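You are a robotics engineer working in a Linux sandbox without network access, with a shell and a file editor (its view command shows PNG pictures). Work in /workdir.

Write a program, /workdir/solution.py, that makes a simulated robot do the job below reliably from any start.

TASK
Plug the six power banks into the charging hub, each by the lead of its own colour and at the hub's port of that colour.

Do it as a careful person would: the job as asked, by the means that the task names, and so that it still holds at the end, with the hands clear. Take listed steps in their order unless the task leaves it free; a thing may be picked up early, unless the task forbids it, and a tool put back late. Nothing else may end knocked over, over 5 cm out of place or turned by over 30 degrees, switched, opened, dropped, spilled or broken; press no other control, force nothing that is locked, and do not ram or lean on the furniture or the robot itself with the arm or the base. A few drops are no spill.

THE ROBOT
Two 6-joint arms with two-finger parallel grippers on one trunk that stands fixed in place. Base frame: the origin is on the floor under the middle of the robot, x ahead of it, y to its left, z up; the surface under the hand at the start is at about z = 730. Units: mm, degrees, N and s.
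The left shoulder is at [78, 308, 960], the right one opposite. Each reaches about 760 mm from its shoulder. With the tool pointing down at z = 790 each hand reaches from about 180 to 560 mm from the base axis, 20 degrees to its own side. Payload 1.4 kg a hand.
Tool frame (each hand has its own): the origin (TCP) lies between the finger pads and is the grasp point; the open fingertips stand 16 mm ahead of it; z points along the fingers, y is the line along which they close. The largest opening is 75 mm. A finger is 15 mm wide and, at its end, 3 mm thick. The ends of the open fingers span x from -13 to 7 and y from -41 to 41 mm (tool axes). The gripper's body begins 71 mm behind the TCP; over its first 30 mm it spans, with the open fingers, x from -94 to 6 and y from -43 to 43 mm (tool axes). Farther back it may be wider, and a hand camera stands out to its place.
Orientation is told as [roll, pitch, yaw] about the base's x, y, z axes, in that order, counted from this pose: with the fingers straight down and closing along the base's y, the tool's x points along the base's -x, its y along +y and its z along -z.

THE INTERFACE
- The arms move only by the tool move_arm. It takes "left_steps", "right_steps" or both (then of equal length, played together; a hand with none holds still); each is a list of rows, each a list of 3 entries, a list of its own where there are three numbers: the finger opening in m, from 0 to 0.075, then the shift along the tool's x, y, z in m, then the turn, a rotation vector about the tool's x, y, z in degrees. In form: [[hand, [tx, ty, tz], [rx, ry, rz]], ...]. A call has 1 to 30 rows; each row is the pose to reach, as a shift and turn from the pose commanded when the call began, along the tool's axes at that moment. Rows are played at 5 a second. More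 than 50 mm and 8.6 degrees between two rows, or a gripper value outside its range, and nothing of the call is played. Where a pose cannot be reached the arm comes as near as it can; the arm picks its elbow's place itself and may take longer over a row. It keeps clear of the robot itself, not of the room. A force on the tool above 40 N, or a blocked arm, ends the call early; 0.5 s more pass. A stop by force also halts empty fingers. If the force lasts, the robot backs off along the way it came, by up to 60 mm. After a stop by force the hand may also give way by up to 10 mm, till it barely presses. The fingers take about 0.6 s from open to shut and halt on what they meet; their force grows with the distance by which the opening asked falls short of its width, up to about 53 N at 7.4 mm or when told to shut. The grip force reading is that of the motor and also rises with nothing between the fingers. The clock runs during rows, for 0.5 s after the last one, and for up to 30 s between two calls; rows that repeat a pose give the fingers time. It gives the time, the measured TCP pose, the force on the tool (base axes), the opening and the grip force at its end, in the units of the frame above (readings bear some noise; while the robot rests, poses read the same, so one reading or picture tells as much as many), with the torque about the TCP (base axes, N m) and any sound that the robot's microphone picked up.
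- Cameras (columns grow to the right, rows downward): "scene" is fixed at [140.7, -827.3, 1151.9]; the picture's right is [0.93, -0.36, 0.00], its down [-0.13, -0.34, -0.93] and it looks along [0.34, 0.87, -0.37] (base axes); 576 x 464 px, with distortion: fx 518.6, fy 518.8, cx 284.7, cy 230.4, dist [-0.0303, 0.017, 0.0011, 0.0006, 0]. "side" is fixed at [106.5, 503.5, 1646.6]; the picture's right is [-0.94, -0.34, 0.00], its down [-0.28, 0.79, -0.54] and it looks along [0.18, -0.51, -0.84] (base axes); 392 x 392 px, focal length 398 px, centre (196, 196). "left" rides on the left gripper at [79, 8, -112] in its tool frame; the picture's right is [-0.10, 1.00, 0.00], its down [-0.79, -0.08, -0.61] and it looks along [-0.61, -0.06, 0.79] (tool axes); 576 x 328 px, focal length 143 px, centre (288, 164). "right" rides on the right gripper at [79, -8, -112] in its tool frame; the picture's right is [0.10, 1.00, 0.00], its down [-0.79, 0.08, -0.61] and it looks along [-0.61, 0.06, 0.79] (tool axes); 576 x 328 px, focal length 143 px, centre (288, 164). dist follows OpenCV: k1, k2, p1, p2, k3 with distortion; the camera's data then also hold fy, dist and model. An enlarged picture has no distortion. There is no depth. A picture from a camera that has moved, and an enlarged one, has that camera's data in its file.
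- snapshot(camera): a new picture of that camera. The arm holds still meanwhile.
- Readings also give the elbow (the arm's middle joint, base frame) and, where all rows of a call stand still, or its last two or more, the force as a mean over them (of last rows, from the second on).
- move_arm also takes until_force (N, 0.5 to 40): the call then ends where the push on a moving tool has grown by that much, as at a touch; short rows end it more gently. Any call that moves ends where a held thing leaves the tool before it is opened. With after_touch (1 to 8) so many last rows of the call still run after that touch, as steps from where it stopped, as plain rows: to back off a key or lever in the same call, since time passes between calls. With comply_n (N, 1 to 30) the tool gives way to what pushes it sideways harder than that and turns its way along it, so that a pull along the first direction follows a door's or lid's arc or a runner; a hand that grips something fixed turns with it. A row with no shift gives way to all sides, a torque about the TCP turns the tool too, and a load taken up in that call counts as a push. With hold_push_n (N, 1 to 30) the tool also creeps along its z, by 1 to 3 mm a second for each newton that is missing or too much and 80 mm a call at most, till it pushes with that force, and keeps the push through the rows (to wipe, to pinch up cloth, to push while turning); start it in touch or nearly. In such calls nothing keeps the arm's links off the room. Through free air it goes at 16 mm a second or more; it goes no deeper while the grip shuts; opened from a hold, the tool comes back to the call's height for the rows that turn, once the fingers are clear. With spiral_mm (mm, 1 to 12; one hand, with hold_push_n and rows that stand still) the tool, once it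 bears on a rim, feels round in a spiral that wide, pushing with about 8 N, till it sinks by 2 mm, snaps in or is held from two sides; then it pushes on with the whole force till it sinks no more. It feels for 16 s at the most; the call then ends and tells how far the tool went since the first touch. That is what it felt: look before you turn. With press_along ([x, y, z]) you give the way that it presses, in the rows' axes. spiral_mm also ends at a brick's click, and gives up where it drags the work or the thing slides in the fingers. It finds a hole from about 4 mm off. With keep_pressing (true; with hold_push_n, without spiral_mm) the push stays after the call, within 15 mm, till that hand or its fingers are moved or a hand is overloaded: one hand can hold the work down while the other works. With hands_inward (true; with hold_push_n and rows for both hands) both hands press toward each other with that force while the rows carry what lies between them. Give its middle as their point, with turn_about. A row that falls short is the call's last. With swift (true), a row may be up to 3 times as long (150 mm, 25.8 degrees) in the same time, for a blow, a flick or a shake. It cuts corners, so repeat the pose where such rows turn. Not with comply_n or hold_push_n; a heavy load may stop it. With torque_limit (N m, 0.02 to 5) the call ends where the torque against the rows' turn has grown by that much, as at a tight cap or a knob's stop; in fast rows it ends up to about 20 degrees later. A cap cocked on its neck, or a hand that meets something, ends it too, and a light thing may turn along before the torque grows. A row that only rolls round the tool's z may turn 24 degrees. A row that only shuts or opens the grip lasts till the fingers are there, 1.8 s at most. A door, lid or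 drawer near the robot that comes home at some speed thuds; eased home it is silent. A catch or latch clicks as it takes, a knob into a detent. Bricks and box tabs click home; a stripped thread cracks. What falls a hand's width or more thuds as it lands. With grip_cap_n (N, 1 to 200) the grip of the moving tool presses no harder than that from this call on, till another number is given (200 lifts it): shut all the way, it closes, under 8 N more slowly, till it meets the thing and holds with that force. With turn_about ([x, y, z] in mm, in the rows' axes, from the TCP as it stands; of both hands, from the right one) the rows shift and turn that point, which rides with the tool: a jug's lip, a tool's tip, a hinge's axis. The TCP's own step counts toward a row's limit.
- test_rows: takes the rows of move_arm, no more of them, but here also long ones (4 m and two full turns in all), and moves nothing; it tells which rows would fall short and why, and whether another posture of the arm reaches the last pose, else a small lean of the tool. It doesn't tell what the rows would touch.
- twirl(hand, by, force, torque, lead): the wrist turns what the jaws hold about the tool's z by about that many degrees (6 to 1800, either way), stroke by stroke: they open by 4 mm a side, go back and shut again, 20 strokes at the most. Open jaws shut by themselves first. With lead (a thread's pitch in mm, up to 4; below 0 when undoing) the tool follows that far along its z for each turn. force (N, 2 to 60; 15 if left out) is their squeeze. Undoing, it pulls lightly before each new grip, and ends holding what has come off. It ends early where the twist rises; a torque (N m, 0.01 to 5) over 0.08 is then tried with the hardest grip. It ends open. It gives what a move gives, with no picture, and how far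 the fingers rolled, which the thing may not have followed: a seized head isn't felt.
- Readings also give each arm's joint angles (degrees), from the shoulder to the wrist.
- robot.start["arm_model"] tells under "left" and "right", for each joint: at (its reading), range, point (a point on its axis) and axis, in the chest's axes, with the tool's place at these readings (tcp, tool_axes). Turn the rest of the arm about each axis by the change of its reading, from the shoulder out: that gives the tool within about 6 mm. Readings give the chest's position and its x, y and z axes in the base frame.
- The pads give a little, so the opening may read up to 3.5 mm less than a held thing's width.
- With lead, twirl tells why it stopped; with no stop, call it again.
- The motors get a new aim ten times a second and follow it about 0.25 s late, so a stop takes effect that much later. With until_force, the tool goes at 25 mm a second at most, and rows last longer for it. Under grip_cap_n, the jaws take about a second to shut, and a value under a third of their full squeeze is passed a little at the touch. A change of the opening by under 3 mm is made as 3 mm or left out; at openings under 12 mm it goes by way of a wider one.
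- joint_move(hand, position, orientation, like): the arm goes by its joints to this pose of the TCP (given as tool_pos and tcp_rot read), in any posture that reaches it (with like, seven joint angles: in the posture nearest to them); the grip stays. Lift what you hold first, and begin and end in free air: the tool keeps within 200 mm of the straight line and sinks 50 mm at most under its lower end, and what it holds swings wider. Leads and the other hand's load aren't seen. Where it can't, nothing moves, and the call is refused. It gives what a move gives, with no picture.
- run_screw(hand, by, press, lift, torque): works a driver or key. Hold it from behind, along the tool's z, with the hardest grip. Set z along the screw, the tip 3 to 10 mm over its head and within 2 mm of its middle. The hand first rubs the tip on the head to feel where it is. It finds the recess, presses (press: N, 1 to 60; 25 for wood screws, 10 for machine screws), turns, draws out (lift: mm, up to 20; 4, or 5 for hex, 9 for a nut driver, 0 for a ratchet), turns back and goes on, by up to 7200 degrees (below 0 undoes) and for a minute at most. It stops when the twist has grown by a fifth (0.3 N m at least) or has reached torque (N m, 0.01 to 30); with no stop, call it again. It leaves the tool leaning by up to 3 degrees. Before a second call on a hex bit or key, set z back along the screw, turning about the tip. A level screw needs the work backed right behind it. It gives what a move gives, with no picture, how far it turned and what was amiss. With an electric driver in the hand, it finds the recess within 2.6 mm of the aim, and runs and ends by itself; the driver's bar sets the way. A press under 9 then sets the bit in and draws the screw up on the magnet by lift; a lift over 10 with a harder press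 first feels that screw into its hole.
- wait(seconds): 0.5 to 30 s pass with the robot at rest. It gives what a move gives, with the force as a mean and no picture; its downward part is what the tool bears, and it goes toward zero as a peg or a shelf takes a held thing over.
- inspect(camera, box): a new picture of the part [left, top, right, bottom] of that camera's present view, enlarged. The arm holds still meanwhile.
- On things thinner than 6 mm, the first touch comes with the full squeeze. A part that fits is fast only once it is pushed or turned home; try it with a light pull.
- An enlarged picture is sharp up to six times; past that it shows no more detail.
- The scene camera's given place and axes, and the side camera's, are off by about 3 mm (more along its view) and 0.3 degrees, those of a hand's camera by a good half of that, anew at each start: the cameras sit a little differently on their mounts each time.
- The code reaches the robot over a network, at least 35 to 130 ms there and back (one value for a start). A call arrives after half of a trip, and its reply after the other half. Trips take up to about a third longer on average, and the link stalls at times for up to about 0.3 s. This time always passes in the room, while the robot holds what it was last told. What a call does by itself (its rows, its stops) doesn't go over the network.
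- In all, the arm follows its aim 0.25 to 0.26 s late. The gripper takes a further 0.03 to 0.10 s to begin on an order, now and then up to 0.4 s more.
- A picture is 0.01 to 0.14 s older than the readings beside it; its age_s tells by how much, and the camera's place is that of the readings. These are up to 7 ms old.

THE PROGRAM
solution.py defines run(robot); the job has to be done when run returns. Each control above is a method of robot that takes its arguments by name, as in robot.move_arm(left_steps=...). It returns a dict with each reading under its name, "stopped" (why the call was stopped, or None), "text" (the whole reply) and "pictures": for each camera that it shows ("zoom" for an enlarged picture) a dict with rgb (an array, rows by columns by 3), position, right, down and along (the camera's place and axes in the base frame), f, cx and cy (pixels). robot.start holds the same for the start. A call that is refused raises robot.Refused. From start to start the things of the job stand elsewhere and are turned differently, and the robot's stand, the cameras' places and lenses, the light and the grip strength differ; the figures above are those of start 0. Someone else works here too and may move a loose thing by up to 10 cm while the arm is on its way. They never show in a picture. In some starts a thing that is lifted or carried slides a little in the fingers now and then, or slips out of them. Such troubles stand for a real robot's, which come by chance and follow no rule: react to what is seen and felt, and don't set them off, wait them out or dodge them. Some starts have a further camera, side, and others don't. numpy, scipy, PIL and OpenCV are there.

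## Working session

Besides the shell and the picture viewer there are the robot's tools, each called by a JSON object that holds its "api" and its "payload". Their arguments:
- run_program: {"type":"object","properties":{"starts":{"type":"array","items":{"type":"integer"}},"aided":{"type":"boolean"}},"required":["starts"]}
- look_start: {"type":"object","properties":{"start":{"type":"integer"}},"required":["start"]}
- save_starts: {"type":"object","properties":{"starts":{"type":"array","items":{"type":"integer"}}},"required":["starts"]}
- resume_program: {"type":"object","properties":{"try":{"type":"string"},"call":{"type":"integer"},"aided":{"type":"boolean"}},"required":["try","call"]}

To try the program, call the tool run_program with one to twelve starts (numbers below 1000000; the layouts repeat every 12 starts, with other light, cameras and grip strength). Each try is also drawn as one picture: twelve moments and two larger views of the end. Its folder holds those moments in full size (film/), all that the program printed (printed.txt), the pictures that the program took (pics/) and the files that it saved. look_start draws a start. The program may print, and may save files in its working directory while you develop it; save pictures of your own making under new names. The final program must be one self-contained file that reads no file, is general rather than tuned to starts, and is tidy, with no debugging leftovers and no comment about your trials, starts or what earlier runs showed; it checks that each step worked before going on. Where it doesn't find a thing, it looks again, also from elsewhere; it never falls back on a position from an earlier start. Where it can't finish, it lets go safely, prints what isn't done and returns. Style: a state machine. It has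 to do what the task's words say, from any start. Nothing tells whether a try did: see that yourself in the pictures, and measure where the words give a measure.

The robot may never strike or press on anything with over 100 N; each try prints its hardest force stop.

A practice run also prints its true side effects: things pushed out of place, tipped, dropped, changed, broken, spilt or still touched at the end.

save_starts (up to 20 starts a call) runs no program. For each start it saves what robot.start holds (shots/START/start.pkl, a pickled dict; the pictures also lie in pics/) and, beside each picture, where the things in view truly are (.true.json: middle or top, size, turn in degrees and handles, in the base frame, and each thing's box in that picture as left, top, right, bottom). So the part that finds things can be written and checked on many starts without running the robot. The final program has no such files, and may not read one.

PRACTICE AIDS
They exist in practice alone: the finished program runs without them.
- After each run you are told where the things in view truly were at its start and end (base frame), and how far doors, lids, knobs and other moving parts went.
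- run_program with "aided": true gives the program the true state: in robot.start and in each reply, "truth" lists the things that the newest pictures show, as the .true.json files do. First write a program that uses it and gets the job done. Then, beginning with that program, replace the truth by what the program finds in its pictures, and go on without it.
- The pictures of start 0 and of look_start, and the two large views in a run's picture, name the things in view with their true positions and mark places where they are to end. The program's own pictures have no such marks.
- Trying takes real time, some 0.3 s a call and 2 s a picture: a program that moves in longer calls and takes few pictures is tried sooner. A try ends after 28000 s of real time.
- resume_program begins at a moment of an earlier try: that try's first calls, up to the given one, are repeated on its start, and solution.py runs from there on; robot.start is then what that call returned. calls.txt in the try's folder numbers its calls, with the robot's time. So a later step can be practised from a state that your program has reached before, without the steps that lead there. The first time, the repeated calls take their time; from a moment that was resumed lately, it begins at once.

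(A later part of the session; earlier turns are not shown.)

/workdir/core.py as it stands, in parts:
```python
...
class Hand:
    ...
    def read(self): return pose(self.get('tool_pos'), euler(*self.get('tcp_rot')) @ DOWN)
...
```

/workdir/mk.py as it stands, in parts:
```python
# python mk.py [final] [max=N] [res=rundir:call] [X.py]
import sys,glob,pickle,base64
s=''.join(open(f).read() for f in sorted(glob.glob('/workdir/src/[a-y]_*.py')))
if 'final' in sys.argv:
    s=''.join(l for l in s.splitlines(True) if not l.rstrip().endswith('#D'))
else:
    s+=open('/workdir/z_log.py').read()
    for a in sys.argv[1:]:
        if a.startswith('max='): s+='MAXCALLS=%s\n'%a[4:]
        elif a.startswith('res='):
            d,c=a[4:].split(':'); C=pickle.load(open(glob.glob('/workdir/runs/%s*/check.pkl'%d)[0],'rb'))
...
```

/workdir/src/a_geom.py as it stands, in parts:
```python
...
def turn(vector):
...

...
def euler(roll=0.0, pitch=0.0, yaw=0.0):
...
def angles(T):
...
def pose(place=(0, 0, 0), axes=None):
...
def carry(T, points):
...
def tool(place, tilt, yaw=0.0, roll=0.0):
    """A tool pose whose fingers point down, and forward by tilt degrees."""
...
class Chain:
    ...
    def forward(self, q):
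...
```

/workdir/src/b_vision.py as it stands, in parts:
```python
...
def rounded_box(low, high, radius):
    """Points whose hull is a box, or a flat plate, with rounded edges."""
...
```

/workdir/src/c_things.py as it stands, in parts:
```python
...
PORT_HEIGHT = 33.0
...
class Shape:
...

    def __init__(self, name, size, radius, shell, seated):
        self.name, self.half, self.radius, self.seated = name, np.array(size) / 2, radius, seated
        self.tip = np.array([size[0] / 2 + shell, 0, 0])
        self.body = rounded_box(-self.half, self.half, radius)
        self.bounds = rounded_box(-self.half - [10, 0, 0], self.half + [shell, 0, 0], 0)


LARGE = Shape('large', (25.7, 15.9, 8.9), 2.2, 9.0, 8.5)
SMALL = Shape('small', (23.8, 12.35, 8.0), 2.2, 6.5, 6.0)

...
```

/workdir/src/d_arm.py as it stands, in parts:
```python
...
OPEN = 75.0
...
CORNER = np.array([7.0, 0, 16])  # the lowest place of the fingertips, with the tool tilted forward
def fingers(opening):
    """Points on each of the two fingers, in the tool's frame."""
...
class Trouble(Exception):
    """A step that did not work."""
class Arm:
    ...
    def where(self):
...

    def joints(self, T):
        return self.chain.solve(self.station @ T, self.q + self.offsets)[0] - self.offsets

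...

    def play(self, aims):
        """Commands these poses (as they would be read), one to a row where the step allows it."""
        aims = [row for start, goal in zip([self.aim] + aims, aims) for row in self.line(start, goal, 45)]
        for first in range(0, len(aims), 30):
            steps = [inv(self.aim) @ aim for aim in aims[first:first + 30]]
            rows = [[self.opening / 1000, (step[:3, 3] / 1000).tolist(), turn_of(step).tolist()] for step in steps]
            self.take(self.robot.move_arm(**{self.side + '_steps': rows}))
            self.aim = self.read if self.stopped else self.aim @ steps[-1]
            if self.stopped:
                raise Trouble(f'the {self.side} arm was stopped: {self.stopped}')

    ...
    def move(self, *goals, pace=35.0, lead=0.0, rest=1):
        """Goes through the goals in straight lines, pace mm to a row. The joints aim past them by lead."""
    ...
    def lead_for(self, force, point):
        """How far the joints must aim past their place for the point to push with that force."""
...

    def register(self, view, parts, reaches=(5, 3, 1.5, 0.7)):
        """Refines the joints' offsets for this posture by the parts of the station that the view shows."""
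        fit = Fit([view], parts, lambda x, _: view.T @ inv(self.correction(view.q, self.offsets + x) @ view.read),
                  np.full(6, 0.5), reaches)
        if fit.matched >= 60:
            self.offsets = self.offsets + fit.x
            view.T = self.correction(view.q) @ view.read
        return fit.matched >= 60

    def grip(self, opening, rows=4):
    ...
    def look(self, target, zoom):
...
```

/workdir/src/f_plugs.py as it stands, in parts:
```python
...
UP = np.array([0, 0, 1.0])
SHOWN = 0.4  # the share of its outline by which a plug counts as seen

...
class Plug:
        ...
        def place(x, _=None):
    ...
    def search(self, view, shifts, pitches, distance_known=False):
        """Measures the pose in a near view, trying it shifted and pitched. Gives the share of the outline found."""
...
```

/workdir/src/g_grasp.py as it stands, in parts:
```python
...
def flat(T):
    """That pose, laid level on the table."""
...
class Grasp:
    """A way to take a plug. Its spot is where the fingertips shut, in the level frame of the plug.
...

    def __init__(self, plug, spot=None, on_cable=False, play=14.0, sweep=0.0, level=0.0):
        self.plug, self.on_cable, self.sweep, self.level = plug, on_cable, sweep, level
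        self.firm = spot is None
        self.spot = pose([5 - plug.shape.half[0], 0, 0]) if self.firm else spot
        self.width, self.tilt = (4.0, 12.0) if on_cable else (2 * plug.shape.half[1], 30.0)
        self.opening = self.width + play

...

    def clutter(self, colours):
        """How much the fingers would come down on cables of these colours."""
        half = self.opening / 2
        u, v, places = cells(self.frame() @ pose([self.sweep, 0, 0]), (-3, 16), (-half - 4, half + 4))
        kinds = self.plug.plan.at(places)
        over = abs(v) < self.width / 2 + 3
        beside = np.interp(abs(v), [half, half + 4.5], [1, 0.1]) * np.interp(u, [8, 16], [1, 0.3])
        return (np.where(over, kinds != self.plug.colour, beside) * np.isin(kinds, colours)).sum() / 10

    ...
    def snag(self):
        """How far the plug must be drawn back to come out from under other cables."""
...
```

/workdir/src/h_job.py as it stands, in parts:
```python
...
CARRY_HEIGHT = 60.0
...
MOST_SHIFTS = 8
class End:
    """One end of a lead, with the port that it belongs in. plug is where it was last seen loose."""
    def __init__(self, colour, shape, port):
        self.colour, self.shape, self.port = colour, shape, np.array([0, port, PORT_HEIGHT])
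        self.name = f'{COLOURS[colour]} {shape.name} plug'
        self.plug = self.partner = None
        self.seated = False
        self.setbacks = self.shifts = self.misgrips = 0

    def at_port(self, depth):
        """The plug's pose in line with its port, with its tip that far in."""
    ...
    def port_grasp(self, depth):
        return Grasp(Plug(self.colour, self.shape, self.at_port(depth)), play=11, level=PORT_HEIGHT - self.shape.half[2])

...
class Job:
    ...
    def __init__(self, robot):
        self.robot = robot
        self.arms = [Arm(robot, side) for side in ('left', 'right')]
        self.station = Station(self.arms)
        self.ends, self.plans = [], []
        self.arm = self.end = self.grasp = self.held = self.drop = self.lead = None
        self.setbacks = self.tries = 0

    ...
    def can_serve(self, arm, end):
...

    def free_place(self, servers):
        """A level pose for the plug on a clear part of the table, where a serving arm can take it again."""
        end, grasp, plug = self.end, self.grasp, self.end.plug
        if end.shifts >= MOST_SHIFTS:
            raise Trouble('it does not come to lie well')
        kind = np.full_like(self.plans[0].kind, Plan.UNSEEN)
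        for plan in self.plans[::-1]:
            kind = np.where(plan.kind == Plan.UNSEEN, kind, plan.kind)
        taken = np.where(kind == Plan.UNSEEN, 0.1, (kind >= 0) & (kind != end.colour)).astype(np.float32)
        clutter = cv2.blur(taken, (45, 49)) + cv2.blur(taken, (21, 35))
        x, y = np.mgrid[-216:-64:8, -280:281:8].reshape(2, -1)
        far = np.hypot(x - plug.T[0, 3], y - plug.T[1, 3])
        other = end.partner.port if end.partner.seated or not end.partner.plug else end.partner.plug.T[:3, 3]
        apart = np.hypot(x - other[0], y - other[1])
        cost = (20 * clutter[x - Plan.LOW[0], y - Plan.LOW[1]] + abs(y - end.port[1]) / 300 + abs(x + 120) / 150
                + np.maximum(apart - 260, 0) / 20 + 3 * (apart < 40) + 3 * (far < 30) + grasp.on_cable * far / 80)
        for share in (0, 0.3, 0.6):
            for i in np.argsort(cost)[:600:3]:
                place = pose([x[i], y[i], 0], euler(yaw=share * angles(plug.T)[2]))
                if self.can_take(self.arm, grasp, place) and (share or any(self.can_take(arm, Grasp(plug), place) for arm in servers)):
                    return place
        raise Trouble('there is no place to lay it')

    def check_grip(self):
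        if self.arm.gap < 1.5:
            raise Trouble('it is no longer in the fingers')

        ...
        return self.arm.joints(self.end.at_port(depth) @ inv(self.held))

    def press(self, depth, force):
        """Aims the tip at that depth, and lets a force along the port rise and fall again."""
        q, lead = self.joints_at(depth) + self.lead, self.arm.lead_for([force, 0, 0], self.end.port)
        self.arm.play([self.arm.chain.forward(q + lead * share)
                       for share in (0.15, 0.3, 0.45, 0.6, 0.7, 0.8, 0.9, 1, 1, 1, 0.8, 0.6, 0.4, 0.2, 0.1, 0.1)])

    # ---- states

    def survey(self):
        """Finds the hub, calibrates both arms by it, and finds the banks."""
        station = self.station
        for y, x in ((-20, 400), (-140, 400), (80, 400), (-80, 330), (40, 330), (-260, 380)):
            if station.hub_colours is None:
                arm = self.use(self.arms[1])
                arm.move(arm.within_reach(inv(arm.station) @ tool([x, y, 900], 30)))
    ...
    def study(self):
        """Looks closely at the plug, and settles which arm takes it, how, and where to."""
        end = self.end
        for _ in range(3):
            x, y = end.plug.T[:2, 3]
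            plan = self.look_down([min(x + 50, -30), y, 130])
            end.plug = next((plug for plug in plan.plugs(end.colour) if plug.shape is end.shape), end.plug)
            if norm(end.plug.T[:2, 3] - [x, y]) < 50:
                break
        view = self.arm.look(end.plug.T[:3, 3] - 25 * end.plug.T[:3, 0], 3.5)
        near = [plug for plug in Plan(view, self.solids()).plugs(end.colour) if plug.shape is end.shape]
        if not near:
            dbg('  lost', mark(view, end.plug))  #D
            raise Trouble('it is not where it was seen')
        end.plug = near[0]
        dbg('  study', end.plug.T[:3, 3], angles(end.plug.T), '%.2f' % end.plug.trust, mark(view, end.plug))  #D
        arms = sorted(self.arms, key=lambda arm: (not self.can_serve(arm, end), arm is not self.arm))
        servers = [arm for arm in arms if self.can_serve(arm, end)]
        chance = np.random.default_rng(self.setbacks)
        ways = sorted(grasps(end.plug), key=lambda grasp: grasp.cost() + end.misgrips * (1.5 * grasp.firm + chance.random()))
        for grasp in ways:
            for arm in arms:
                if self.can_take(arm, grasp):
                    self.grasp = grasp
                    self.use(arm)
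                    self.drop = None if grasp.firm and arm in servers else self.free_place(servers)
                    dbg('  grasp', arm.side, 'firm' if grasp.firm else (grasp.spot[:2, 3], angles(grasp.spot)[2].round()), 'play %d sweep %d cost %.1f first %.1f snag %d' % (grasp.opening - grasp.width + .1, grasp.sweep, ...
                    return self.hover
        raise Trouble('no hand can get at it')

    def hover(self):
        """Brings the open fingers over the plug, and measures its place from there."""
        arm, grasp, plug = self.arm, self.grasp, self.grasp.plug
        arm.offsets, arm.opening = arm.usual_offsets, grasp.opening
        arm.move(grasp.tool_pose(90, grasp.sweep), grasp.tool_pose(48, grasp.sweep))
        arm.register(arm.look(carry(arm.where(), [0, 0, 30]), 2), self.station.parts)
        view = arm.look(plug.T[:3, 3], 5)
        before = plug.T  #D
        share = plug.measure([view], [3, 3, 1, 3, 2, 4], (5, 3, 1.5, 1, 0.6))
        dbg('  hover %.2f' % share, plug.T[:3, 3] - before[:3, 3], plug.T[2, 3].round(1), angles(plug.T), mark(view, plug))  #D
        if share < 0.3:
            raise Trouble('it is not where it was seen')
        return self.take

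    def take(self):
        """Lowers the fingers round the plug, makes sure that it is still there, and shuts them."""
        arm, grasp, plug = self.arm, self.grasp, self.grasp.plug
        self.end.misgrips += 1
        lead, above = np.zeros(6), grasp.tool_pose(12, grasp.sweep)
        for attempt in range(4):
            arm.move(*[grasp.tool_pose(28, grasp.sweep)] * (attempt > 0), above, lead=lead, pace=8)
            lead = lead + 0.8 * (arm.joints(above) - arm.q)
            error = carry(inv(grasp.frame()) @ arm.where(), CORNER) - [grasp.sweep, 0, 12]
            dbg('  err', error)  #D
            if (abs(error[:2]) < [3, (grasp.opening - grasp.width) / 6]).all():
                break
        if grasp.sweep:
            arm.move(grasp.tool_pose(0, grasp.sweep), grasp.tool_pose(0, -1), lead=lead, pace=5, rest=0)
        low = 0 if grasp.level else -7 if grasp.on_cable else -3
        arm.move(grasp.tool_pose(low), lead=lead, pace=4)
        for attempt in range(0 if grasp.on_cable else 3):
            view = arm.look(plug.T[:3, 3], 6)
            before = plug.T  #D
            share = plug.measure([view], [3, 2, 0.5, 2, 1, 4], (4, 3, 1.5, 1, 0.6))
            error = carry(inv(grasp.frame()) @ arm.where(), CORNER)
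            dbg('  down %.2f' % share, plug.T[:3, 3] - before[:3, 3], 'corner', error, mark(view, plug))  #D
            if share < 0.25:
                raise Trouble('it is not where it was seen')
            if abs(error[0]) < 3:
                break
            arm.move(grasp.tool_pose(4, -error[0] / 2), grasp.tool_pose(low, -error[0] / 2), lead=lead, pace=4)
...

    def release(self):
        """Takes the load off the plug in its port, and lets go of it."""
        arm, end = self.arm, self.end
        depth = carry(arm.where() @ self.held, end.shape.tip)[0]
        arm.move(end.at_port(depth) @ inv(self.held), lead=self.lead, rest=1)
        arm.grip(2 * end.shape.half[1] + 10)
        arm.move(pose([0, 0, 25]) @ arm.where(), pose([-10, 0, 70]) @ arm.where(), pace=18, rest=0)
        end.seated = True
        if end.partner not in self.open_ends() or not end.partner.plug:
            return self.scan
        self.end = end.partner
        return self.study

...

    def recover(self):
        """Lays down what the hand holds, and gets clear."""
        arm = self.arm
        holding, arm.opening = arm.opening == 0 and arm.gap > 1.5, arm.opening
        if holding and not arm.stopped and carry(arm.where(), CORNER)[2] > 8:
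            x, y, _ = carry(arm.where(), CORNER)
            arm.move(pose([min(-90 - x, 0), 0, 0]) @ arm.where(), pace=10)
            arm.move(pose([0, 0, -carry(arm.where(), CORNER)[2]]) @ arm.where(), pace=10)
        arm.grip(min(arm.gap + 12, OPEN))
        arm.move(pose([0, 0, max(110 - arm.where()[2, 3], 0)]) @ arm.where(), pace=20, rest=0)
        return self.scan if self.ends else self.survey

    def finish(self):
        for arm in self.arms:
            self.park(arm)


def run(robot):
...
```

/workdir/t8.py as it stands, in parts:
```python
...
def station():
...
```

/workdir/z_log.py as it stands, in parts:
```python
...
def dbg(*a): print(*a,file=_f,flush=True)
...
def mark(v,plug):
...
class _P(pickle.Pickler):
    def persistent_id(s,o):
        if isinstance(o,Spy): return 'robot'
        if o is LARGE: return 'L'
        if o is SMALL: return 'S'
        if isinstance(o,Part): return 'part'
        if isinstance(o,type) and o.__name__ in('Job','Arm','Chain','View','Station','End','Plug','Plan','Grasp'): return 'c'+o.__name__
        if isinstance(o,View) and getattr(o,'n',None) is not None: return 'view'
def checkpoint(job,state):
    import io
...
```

View /workdir/v/m.png

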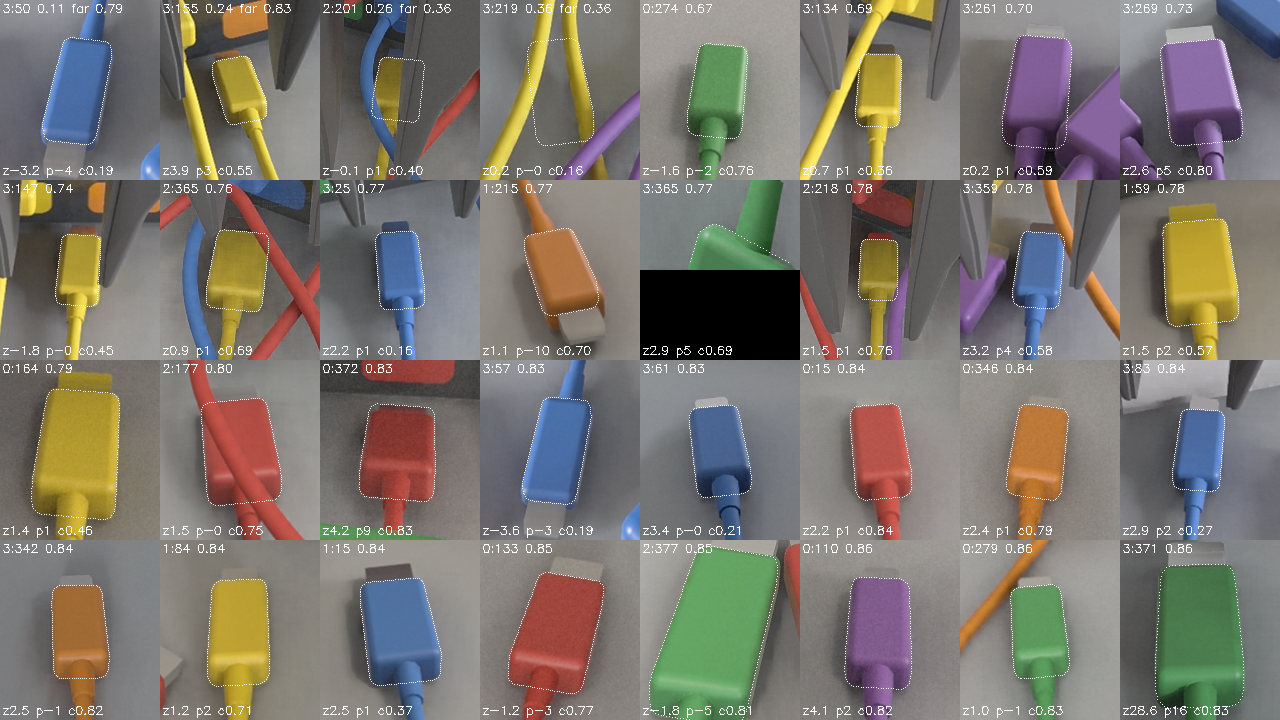

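```bash
cd /workdir && cp -r src src_020 && python - <<'EOF'
s=open('src/f_plugs.py').read()
s=s.replace("SHOWN = 0.4 ","SHOWN = 0.45 ")
open('src/f_plugs.py','w').write(s)

s=open('src/g_grasp.py').read()
a=s.index("    def __init__(self, plug, spot=None"); b=s.index("    def clutter")
s=s[:a]+'''    def __init__(self, plug, spot=None, on_cable=False, play=14.0, sweep=0.0):
        self.plug, self.on_cable, self.sweep = plug, on_cable, sweep
        self.firm = spot is None
        self.spot = pose([5 - plug.shape.half[0], 0, 0]) if self.firm else spot
        self.width = 4.0 if on_cable else 2 * plug.shape.half[1]
        self.opening = self.width + play

    def frame(self, T=None):
        """The spot, at the level of the plug's underside, for the plug as it lies or at the pose T."""
        T = self.plug.T if T is None else T
        level = 0 if self.on_cable else carry(T, self.spot[:3, 3] - self.plug.shape.half * UP)[2]
        return pose(level * UP) @ flat(T) @ self.spot

    def tool_pose(self, height, ahead=0.0, T=None):
        pitch = np.clip(angles(self.plug.T if T is None else T)[1], -4, 16)
        tilt = 12 if self.on_cable else 30 - self.firm * pitch
        return self.frame(T) @ tool([ahead, 0, height], tilt) @ pose(-CORNER)

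'''+s[b:]
open('src/g_grasp.py','w').write(s)

s=open('src/d_arm.py').read()
s=s.replace('''    def play(self, aims):
        """Commands these poses (as they would be read), one to a row where the step allows it."""''','''    def play(self, aims, may_stall=False):
        """Commands these poses (as they would be read), one to a row where the step allows it."""''')
s=s.replace('''            if self.stopped:
                raise''','''            if self.stopped and not (may_stall and 'blocked' in self.stopped):
                raise''')
s=s.replace('''    def register(self, view, parts, reaches=(5, 3, 1.5, 0.7)):''','''    def register(self, view, parts, reaches=(5, 3, 1.5, 0.7), least=60):''')
s=s.replace("fit.matched >= 60","fit.matched >= least")
s=s.replace('''    def joints(self, T):''','''    def fingertips(self):
        return carry(self.where(), CORNER)

    def joints(self, T):''')
open('src/d_arm.py','w').write(s)

s=open('src/h_job.py').read()
def sub(start,stop,new):
    global s
    a=s.index(start); b=s.index(stop,a); s=s[:a]+new+s[b:]
s=s.replace("play=11, level=PORT_HEIGHT - self.shape.half[2])","play=11)")
s=s.replace("place = pose([x[i], y[i], 0], euler","place = pose([x[i], y[i], plug.shape.half[2]], euler")
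s=s.replace("    def free_place(self, servers):","    def free_place(self):")
s=s.replace("        if end.shifts >= MOST_SHIFTS:","        servers = [arm for arm in self.arms if self.can_serve(arm, end)]\n        if end.shifts >= MOST_SHIFTS:")
s=s.replace("        servers = [arm for arm in arms if self.can_serve(arm, end)]\n        chance","        chance")
s=s.replace("self.drop = None if grasp.firm and arm in servers else self.free_place(servers)","self.drop = None if grasp.firm and self.can_serve(arm, end) else self.free_place()")
s=s.replace("self.arm = self.end = self.grasp = self.held = self.drop = self.lead = None","self.arm = self.end = self.grasp = self.held = self.drop = self.lead = self.seat_view = None")
sub("    def check_grip(self):","    # ---- states",'''    def holding(self):
        return self.arm.opening == 0 and self.arm.gap > max(self.grasp.width - 3.5, 0.8)

    def check_grip(self):
        if not self.holding():
            raise Trouble('it is no longer in the fingers')

    def measure_lying(self):
        """Measures the plug under the open fingers, and gives where they are from their spot."""
        plug = self.grasp.plug
        before = plug.T  #D
        view = self.arm.look(plug.T[:3, 3], 5)
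        share = plug.search(view, [(0, 0, 0), (0, 0, 3)], (0, 9))
        if share < 0.6:
            share = max(share, plug.search(view, product(range(-16, 17, 8), range(-12, 13, 6), [0]), [0]))
        error = carry(inv(self.grasp.frame()), self.arm.fingertips())
        dbg('  lying %.2f' % share, plug.T[:3, 3] - before[:3, 3], plug.T[2, 3].round(1), angles(plug.T), 'corner', error, mark(view, plug))  #D
        if share < SHOWN or abs(plug.T[2, 3] - self.level) > 18:
            raise Trouble('it is not where it was seen')
        return error

    def measure_held(self, shifts, pitches):
        """Finds how the plug sits in the fingers, by the picture that was taken for this."""
        view, hand = self.seat_view
        plug = Plug(self.end.colour, self.end.shape, hand @ self.held)
        share = plug.search(view, shifts, pitches, distance_known=True)
        change = inv(hand @ self.held) @ plug.T  #D
        self.held = inv(hand) @ plug.T
        dbg('  held %.2f' % share, change[:3, 3], angles(change), 'gap', self.arm.gap, 'seat', self.seat(), mark(view, plug))  #D
        return share >= SHOWN

    def seat(self):
        """How the held plug is off a firm grasp: its shift and its turn."""
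        off = Grasp(Plug(self.end.colour, self.end.shape, pose())).tool_pose(0) @ self.held
        return np.r_[off[:3, 3], angles(off)]

    def tip_offset(self):
        """Looks at the port, and gives where the held plug's tip is from its mouth."""
        arm = self.arm
        self.check_grip()
        view = arm.look(self.end.port - [0, 0, 5], 3)
        ok = arm.register(view, self.station.parts, (2, 1, 0.6), least=35)
        offset = carry(arm.where() @ self.held, self.end.shape.tip) - self.end.port
        dbg('  tip', offset, mark(view, Plug(self.end.colour, self.end.shape, arm.where() @ self.held)), '' if ok else 'UNREG')  #D
        return offset

    def joints_at(self, depth):
        """The joint angles that put the held plug in line with its port, with its tip that far in."""
        return self.arm.joints(self.end.at_port(depth) @ inv(self.held))

    def touch(self, depths, force):
        """Draws the tip back, and brings it up to the port through these depths, in the end with a light force."""
        arm = self.arm
        sway = np.eye(6)[0] * np.sign(self.joints_at(-12) - self.joints_at(0)) * 0.7
        aims = [self.joints_at(depth) + self.lead + sway * np.clip(-depth / 4 - 2, 0, 1) for depth in depths]
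        push = arm.lead_for([1, 0, 0], self.end.port)
        arm.play([arm.chain.forward(q) for q in aims + [aims[-1] + push * each for each in force]])

    def press(self, depth, force):
        """Aims the tip at that depth, and lets a force along the port rise and fall again.

        The force points a little down, which keeps a bank in its rack.
        """
        q, lead = self.joints_at(depth) + self.lead, self.arm.lead_for([force, 0, -0.13 * max(force, 0)], self.end.port)
        shares = (0.15, 0.3, 0.45, 0.6, 0.7, 0.8, 0.9, 1, 1, 0.8, 0.6, 0.4, 0.2, 0.1, 0.1)
        self.arm.play([self.arm.chain.forward(q + lead * share) for share in shares], may_stall=True)

''')
sub("    def hover(self):","    def release(self):",'''    def hover(self):
        """Brings the open fingers over the plug, and measures its place from there."""
        arm, grasp = self.arm, self.grasp
        arm.offsets, arm.opening, self.level = arm.usual_offsets, grasp.opening, grasp.plug.T[2, 3]
        arm.move(grasp.tool_pose(90, grasp.sweep), grasp.tool_pose(48, grasp.sweep))
        self.lead = 0.8 * (arm.joints(grasp.tool_pose(48, grasp.sweep)) - arm.q)
        arm.register(arm.look(carry(arm.where(), [0, 0, 30]), 2), self.station.parts)
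        self.measure_lying()
        return self.descend

    def descend(self):
        """Lowers the open fingers round the plug, once they are well in line with it."""
        arm, grasp = self.arm, self.grasp
        self.end.misgrips += 1
        above = grasp.tool_pose(14, grasp.sweep)
        for attempt in range(4):
            arm.move(*[grasp.tool_pose(30, grasp.sweep)] * (attempt > 0), above, lead=self.lead, pace=8)
            self.lead = self.lead + 0.7 * (arm.joints(above) - arm.q)
            error = carry(inv(grasp.frame()), arm.fingertips()) - [grasp.sweep, 0, 14]
            dbg('  err', error)  #D
            if (abs(error[:2]) < [3, (grasp.opening - grasp.width) / 6]).all():
                break
        if grasp.sweep:
            arm.move(grasp.tool_pose(0, grasp.sweep), grasp.tool_pose(0, -3), lead=self.lead, pace=5, rest=0)
        arm.move(grasp.tool_pose(-7 if grasp.on_cable else -2), lead=self.lead, pace=4)
        return self.take

    def take(self):
        """Makes sure that the plug lies between the fingers, and shuts them."""
        arm, grasp, plug = self.arm, self.grasp, self.grasp.plug
        ahead, height = 0, -2
        for attempt in range(0 if grasp.on_cable else 5):
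            error = self.measure_lying()
            if abs(error[1]) > (grasp.opening - grasp.width) / 2 + 2.5:
                raise Trouble('a finger came down on it')
            if attempt == 4 or (abs(error[0]) < 3 and error[2] < 3):
                break
            ahead, height = np.clip(ahead - 0.8 * error[0], -16, 16), height - np.clip(error[2] - 1.5, 0, 3)
            arm.move(grasp.tool_pose(5, ahead), grasp.tool_pose(height, ahead), lead=self.lead, pace=4)
        off = inv(grasp.frame()) @ arm.where()
        arm.grip(0)
        dbg('  gap', arm.gap, carry(inv(grasp.frame()), arm.fingertips()))  #D
        if not self.holding() or arm.gap > grasp.width + 0.6:
            arm.look(plug.T[:3, 3], 4)  #D
            raise Trouble(f'the fingers shut to {arm.gap:.0f} mm on it')
        self.end.misgrips = self.tries = 0
        squared = pose(off[:3, 3] * [1, 0, 1], tool((0, 0, 0), np.degrees(np.arcsin(off[0, 2])))[:3, :3])
        self.held = inv(grasp.frame() @ squared) @ pose(plug.T[:3, 3], euler(0, *angles(plug.T)[1:]))
        return self.push if self.level > PORT_HEIGHT - 1 else self.lift

    def lift(self):
        """Draws the plug out from under other cables, and raises it."""
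        arm, grasp = self.arm, self.grasp
        back = pose(-grasp.snag() * flat(grasp.plug.T)[:3, 0])
        if grasp.snag():
            arm.move(back @ grasp.tool_pose(4), pace=10, rest=0)
        arm.move(back @ grasp.tool_pose(CARRY_HEIGHT), pace=15, rest=0)
        self.check_grip()
        return self.offer if self.drop is None else self.shift

    def shift(self):
        """Lays the plug on its free place."""
        arm, grasp, end = self.arm, self.grasp, self.end
        grasp.plug.T = self.drop
        arm.move(grasp.tool_pose(CARRY_HEIGHT), pace=25, rest=0)
        self.check_grip()
        hanging = 0 if grasp.on_cable else -carry(grasp.tool_pose(0) @ self.held, end.shape.bounds)[:, 2].min()
        arm.move(grasp.tool_pose(20), pace=15, rest=0)
        arm.move(grasp.tool_pose(max(hanging - 3, -1)), pace=6)
        arm.grip(grasp.width + 14)
        arm.move(grasp.tool_pose(90), rest=0)
        end.shifts += 1
        return self.study

    def offer(self):
        """Measures the held plug before a port of another colour, and brings it in front of its own."""
        arm, end = self.arm, self.end
        ports = np.array([other.port[1] - end.port[1] for other in self.ends if other is not end])
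        aside = ports[(abs(ports) - 0.3 * arm.sign * ports).argmin()]
        raised = pose([0, 0, CARRY_HEIGHT - PORT_HEIGHT]) @ end.at_port(-45)
        arm.move(pose([0, aside, 0]) @ raised @ inv(self.held), pace=25)
        self.check_grip()
        registered = arm.register(arm.look(end.port + [0, aside / 2, 0], 2.2), self.station.parts)
        self.seat_view = arm.look((arm.where() @ self.held)[:3, 3], 6), arm.where()
        shown = self.measure_held([(0, 0, rise) for rise in (-3, 0, 3)], (-16, -8, 0, 8, 16))
        shift, _, _, roll, pitch, yaw = self.seat()
        if not (shown and -6.5 < shift < 7.5 and -14 < pitch < 10 and max(abs(roll), abs(yaw)) < 8):
            dbg('  BAD SEAT')  #D
            self.drop = self.free_place()
            return self.shift
        arm.move(raised @ inv(self.held), pace=15, rest=0)
        arm.move(pose([0, 0, 3]) @ end.at_port(-22) @ inv(self.held), pace=10, rest=0)
        self.lead = np.zeros(6)
        self.touch((-16, -12, -10, -8, -6, -6), ())
        self.lead = self.joints_at(-6) - arm.q
        if not (arm.register(arm.look(end.port, 2.6), self.station.parts, (3, 1.5, 0.7), least=45) or registered):
            raise Trouble('its port does not show')
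        return self.align

    def align(self):
        """Touches the port with the tip again and again, each time aiming off by the last error.

        The touches also tell how far the plug is from the camera. A tip that stays put in spite of a new aim is
        already held by the port's mouth.
        """
        arm, end = self.arm, self.end
        aside = np.array([(0, 0, 0), (0, 0, 0), (0, 0, 0.9), (0, 0, -0.9)][self.tries])
        last = last_lead = None
        for touch in range(10):
            self.touch((-12, -12, -10, -8, -6, -4, -2, 0, 2), (1, 1) if touch else (3, 3, 1, 1))
            error = self.tip_offset() - aside
            if error[0] < -8:
                raise Trouble('something is in the way of its port')
            if last is not None and norm(error - last) < 0.35 and abs(error[1:]).max() < 3.5:
                self.lead = last_lead
                dbg('  go stuck', error)  #D
                return self.push
            ray = end.port - (arm.where() @ arm.mount)[:3, 3]
            nearer = -ray / ray[0] * (error[0] - 0.5) * (0.4 if touch and abs(error[0]) < 1.5 else 0.9)
            self.held = inv(arm.where()) @ pose(nearer) @ arm.where() @ self.held
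            if norm(nearer) > 1.5:
                self.measure_held([(0, 0, 0)], [0])
            last, last_lead = carry(arm.where() @ self.held, end.shape.tip) - end.port - aside, self.lead
            if abs(last[1:]).max() < 0.9 + 0.07 * touch and (touch == 0 or error[0] < 1.8):
                dbg('  go', last)  #D
                return self.push
            self.lead = self.lead + 0.6 * (arm.joints(pose(-last * [0, 1, 1]) @ arm.where()) - arm.q)
        raise Trouble('it does not come in line with its port')

    def push(self):
        """Pushes the plug home, harder each time as long as it is going in."""
        arm, end = self.arm, self.end
        for force in (end.shape.force, end.shape.force + 4, end.shape.force + 8):
            self.press(2, force)
            snapped, depth = arm.snapped, self.tip_offset()[0]
            dbg('  F', force)  #D
            if snapped and depth > end.shape.seated - 3:
                return self.release
            if depth < 2 and force > end.shape.force:
                break
        if depth > end.shape.seated - 2:
            return self.release
        self.press(-10, -14 if depth > 2 else -5)
        arm.move(end.at_port(-25) @ inv(self.held), pace=8, rest=0)
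        self.tries += 1
        if self.tries > 3:
            raise Trouble('it does not go into its port')
        return self.offer

''')
sub("    def recover(self):","    def finish(self):",'''    def recover(self):
        """Gets clear. A plug that is still held goes to a free place, or else is let go of over the table."""
        arm = self.arm
        if self.grasp and self.holding() and arm.fingertips()[2] > 12:
            arm.move(pose([min(-90 - arm.fingertips()[0], 0), 0, 0]) @ arm.where(), pace=10)
            if self.drop is None:
                self.drop = arm.where() @ self.held
                self.drop = self.free_place()
                arm.move(pose([0, 0, CARRY_HEIGHT - arm.fingertips()[2]]) @ arm.where(), pace=15, rest=0)
                self.shift()
                return self.scan
            arm.move(pose([0, 0, 5 - arm.fingertips()[2]]) @ arm.where(), pace=10)
        arm.grip(min(arm.gap + 12, OPEN))
        arm.move(pose([0, 0, max(110 - arm.where()[2, 3], 0)]) @ arm.where(), pace=20, rest=0)
        return self.scan if self.ends else self.survey

''')
s=s.replace("self.setbacks = self.tries = 0","self.setbacks = self.tries = self.level = 0")
open('src/h_job.py','w').write(s)
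s=open('src/c_things.py').read()
s=s.replace("def __init__(self, name, size, radius, shell, seated):\n        self.name, self.half, self.radius, self.seated = name, np.array(size) / 2, radius, seated",
"def __init__(self, name, size, shell, force):\n        self.name, self.half, self.seated, self.force = name, np.array(size) / 2, shell - 0.5, force")
s=s.replace("rounded_box(-self.half, self.half, radius)","rounded_box(-self.half, self.half, 2.2)")
s=s.replace("2.2, 9.0, 8.5)","9.0, 22)").replace("2.2, 6.5, 6.0)","6.5, 18)")
open('src/c_things.py','w').write(s)
EOF
grep -n "measure(" src/*.py; python mk.py max=700
```

```text
(no output)
```

```bash
cd /workdir && python - <<'EOF'
s=open('src/h_job.py').read()
s=s.replace("""        shift, _, _, roll, pitch, yaw = self.seat()
        if not (shown and -6.5 < shift < 7.5 and -14 < pitch < 10 and max(abs(roll), abs(yaw)) < 8):
""","""        shift, _, _, roll, pitch, yaw = self.seat()
        finger = carry(end.at_port(end.shape.seated) @ inv(self.held), fingers(arm.gap)[0])
        if not (shown and shift < 8 and abs(pitch) < 11 and max(abs(roll), abs(yaw)) < 8 and finger[finger[:, 2] < 50, 0].max() < 1):
""")
s=s.replace("""        raised = pose([0, 0, CARRY_HEIGHT - PORT_HEIGHT]) @ end.at_port(-45)
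        arm.move(pose([0, aside, 0]) @ raised @ inv(self.held), pace=25)""","""        arm.move(pose([0, aside, 0]) @ end.staged @ inv(self.held), pace=25)""")
s=s.replace("arm.move(raised @ inv(self.held), pace=15, rest=0)","arm.move(end.staged @ inv(self.held), pace=15, rest=0)")
s=s.replace("arm.move(end.at_port(-25) @ inv(self.held), pace=8, rest=0)","arm.move(end.at_port(-25) @ inv(self.held), end.staged @ inv(self.held), pace=10, rest=0)")
s=s.replace("""        self.plug = self.partner = None
        self.seated""","""        self.staged = pose((CARRY_HEIGHT - PORT_HEIGHT) * UP) @ self.at_port(-45)
        self.plug = self.partner = None
        self.seated""")
open('src/h_job.py','w').write(s)
s=open('z_log.py').read()
s=s.replace("        if isinstance(o,View) and getattr(o,'n',None) is not None: return 'view'\n","        if isinstance(o,View) and getattr(o,'n',None) is not None: return 'view'\n")
open('z_log.py','w').write(s)
EOF
python mk.py max=130; python - <<'EOF'
exec(open('/workdir/dev.py').read())
e=End(0,SMALL,0)
for shape in (LARGE,SMALL):
  e=End(0,shape,0)
  for sh,p in ((0,0),(-4,0),(-7,0),(0,-8),(-4,-8),(0,8)):
    held=inv(Grasp(Plug(0,shape,pose())).tool_pose(0))@pose([sh,0,0],euler(pitch=p))
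    f=carry(e.at_port(shape.seated)@inv(held),fingers(12)[0]); print(shape.name,sh,p,f[f[:,2]<50,0].max().round(1))
EOF
```

```text
large 0 0 -6.8
large -4 0 -2.8
large -7 0 0.2
large 0 -8 -5.1
large -4 -8 0.7
large 0 8 -8.7
small 0 0 -4.9
small -4 0 -0.9
small -7 0 2.1
small 0 -8 -3.1
small -4 -8 2.7
small 0 8 -6.9
```

{"api": "run_program", "payload": {"starts": [0,1,2,3]}}

```text
start 0: the program ran to its end; ended at 165 s after 131 calls; force stops 1, the hardest at 40 N; side effects: loan purple small is still touched; picture: runs/021_start0/film.png
truly, at the start (base frame, mm): orange lead middle [355.0, 100.0, 732.0]; orange large plug middle [474.0, 134.0, 734.0], turned -64.0 degrees; orange small plug middle [455.0, 173.0, 734.0], turned -64.0 degrees; red lead middle [349.0, 65.0, 732.0]; red large plug middle [472.0, 85.0, 734.0], turned -91.0 degrees; red small plug middle [471.0, 41.0, 734.0], turned -91.0 degrees; blue lead middle [361.0, 6.0, 732.0]; blue large plug middle [473.0, -48.0, 734.0], turned -105.0 degrees; blue small plug middle [484.0, -5.0, 734.0], turned -105.0 degrees; yellow lead middle [329.0, -140.0, 732.0]; yellow large plug middle [453.0, -140.0, 734.0], turned -100.0 degrees; yellow small plug middle [445.0, -183.0, 734.0], turned -100.0 degrees; purple lead middle [292.0, -216.0, 732.0]; purple large plug middle [400.0, -277.0, 734.0], turned -109.0 degrees; purple small plug middle [414.0, -236.0, 734.0], turned -109.0 degrees; green lead middle [317.0, -361.0, 732.0]
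truly, at the end (base frame, mm): orange lead middle [372.0, 109.0, 732.0]; orange large plug middle [499.0, 158.0, 734.0], turned -67.0 degrees; orange small plug middle [455.0, 174.0, 734.0], turned -75.0 degrees; red lead middle [372.0, 80.0, 735.0]; red large plug middle [504.0, 95.0, 734.0], turned -93.0 degrees; red small plug middle [481.0, 39.0, 734.0], turned -90.0 degrees; blue lead middle [377.0, 13.0, 734.0]; blue large plug middle [487.0, -51.0, 734.0], turned -112.0 degrees; blue small plug middle [486.0, -27.0, 734.0], turned -122.0 degrees; yellow lead middle [427.0, -40.0, 747.0]; yellow large plug middle [518.0, -154.0, 764.0], turned -90.0 degrees; yellow small plug middle [516.0, 75.0, 763.0], turned -90.0 degrees; purple lead middle [337.0, -313.0, 746.0]; purple large plug middle [434.0, -289.0, 734.0], turned -57.0 degrees; purple small plug middle [465.0, -322.0, 789.0], turned -90.0 degrees; green lead middle [317.0, -361.0, 732.0]
red small plug: the left arm was stopped: stopped in row 1 (left hand): the force on the tool passed its limit at 40 N (the readings are from after the stop); the commanded pose is now the measured one

start 1: the program ran to its end; ended at 156 s after 131 calls; force stops 0; side effects: loan purple large is still touched; picture: runs/021_start1/film.png
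truly, at the start (base frame, mm): orange lead middle [297.0, 267.0, 733.0]; orange large plug middle [415.0, 303.0, 734.0], turned -70.0 degrees; orange small plug middle [397.0, 340.0, 734.0], turned -62.0 degrees; red lead middle [343.0, 228.0, 733.0]; red large plug middle [471.0, 245.0, 734.0], turned -92.0 degrees; red small plug middle [458.0, 201.0, 734.0], turned -86.0 degrees; blue lead middle [347.0, 136.0, 732.0]; blue large plug middle [455.0, 75.0, 734.0], turned -109.0 degrees; blue small plug middle [469.0, 117.0, 734.0], turned -109.0 degrees; yellow lead middle [372.0, 26.0, 732.0]; yellow large plug middle [495.0, 11.0, 734.0], turned -107.0 degrees; yellow small plug middle [482.0, -31.0, 734.0], turned -107.0 degrees; purple lead middle [321.0, -157.0, 732.0]; purple large plug middle [444.0, -140.0, 734.0], turned -72.0 degrees; purple small plug middle [430.0, -98.0, 734.0], turned -72.0 degrees; green lead middle [270.0, -236.0, 732.0]
truly, at the end (base frame, mm): orange lead middle [297.0, 267.0, 733.0]; orange large plug middle [415.0, 303.0, 734.0], turned -70.0 degrees; orange small plug middle [397.0, 340.0, 734.0], turned -62.0 degrees; red lead middle [343.0, 228.0, 733.0]; red large plug middle [471.0, 245.0, 734.0], turned -92.0 degrees; red small plug middle [458.0, 201.0, 734.0], turned -86.0 degrees; blue lead middle [347.0, 136.0, 732.0]; blue large plug middle [455.0, 75.0, 734.0], turned -109.0 degrees; blue small plug middle [469.0, 117.0, 734.0], turned -109.0 degrees; yellow lead middle [426.0, 109.0, 747.0]; yellow large plug middle [518.0, -4.0, 764.0], turned -90.0 degrees; yellow small plug middle [517.0, 224.0, 764.0], turned -89.0 degrees; purple lead middle [432.0, -93.0, 748.0]; purple large plug middle [509.0,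 31.0, 764.0], turned -90.0 degrees; purple small plug middle [517.0, -215.0, 764.0], turned -90.0 degrees; green lead middle [272.0, -239.0, 732.0]

start 2: the program ran to its end; ended at 156 s after 131 calls; force stops 0; side effects: loan blue small is still touched; picture: runs/021_start2/film.png
truly, at the start (base frame, mm): orange lead middle [251.0, 190.0, 732.0]; orange large plug middle [371.0, 160.0, 734.0], turned -93.0 degrees; orange small plug middle [374.0, 204.0, 734.0], turned -93.0 degrees; red lead middle [350.0, 86.0, 732.0]; red large plug middle [458.0, 147.0, 734.0], turned -71.0 degrees; red small plug middle [473.0, 106.0, 734.0], turned -71.0 degrees; blue lead middle [317.0, -45.0, 733.0]; blue large plug middle [438.0, -20.0, 735.0], turned -63.0 degrees; blue small plug middle [422.0, 23.0, 735.0], turned -70.0 degrees; yellow lead middle [381.0, -15.0, 733.0]; yellow large plug middle [504.0, 2.0, 734.0], turned -91.0 degrees; yellow small plug middle [502.0, -42.0, 734.0], turned -91.0 degrees; purple lead middle [287.0, -131.0, 733.0]; purple large plug middle [387.0, -205.0, 734.0], turned -119.0 degrees; purple small plug middle [405.0, -165.0, 734.0], turned -116.0 degrees; green lead middle [308.0, -302.0, 732.0]
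truly, at the end (base frame, mm): orange lead middle [251.0, 190.0, 732.0]; orange large plug middle [371.0, 160.0, 734.0], turned -93.0 degrees; orange small plug middle [374.0, 204.0, 734.0], turned -93.0 degrees; red lead middle [350.0, 86.0, 732.0]; red large plug middle [458.0, 147.0, 734.0], turned -71.0 degrees; red small plug middle [473.0, 106.0, 734.0], turned -71.0 degrees; blue lead middle [371.0, -27.0, 740.0]; blue large plug middle [518.0, 4.0, 764.0], turned -90.0 degrees; blue small plug middle [429.0, 31.0, 734.0], turned -90.0 degrees; yellow lead middle [381.0, -12.0, 733.0]; yellow large plug middle [504.0, 2.0, 734.0], turned -91.0 degrees; yellow small plug middle [502.0, -42.0, 734.0], turned -91.0 degrees; purple lead middle [434.0, -191.0, 747.0]; purple large plug middle [517.0, -68.0, 764.0], turned -91.0 degrees; purple small plug middle [517.0, -314.0, 764.0], turned -91.0 degrees; green lead middle [309.0, -308.0, 732.0]

start 3: the program ran to its end; ended at 170 s after 131 calls; force stops 0; side effects: loan yellow large is still touched; picture: runs/021_start3/film.png
truly, at the start (base frame, mm): orange lead middle [291.0, 216.0, 732.0]; orange large plug middle [412.0, 243.0, 734.0], turned -67.0 degrees; orange small plug middle [394.0, 284.0, 734.0], turned -67.0 degrees; red lead middle [358.0, 222.0, 734.0]; red large plug middle [483.0, 196.0, 734.0], turned -129.0 degrees; red small plug middle [455.0, 162.0, 734.0], turned -129.0 degrees; blue lead middle [380.0, 39.0, 732.0]; blue large plug middle [504.0, 32.0, 734.0], turned -83.0 degrees; blue small plug middle [498.0, 76.0, 734.0], turned -83.0 degrees; yellow lead middle [373.0, -64.0, 732.0]; yellow large plug middle [486.0, -12.0, 734.0], turned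 -75.0 degrees; yellow small plug middle [497.0, -54.0, 734.0], turned -75.0 degrees; purple lead middle [313.0, -164.0, 734.0]; purple large plug middle [440.0, -161.0, 735.0], turned -77.0 degrees; purple small plug middle [422.0, -107.0, 734.0], turned -81.0 degrees; green lead middle [353.0, -189.0, 733.0]
truly, at the end (base frame, mm): orange lead middle [291.0, 216.0, 732.0]; orange large plug middle [412.0, 243.0, 734.0], turned -67.0 degrees; orange small plug middle [394.0, 284.0, 734.0], turned -67.0 degrees; red lead middle [358.0, 222.0, 734.0]; red large plug middle [483.0, 196.0, 734.0], turned -129.0 degrees; red small plug middle [455.0, 162.0, 734.0], turned -129.0 degrees; blue lead middle [428.0, -199.0, 751.0]; blue large plug middle [539.0, -134.0, 743.0], turned -36.0 degrees; blue small plug middle [517.0, -175.0, 764.0], turned -90.0 degrees; yellow lead middle [389.0, -66.0, 739.0]; yellow large plug middle [518.0, -54.0, 764.0], turned -90.0 degrees; yellow small plug middle [497.0, -57.0, 734.0], turned -71.0 degrees; purple lead middle [314.0, -184.0, 733.0]; purple large plug middle [442.0, -185.0, 735.0], turned -81.0 degrees; purple small plug middle [417.0, -110.0, 734.0], turned -65.0 degrees; green lead middle [351.0, -203.0, 733.0]
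```

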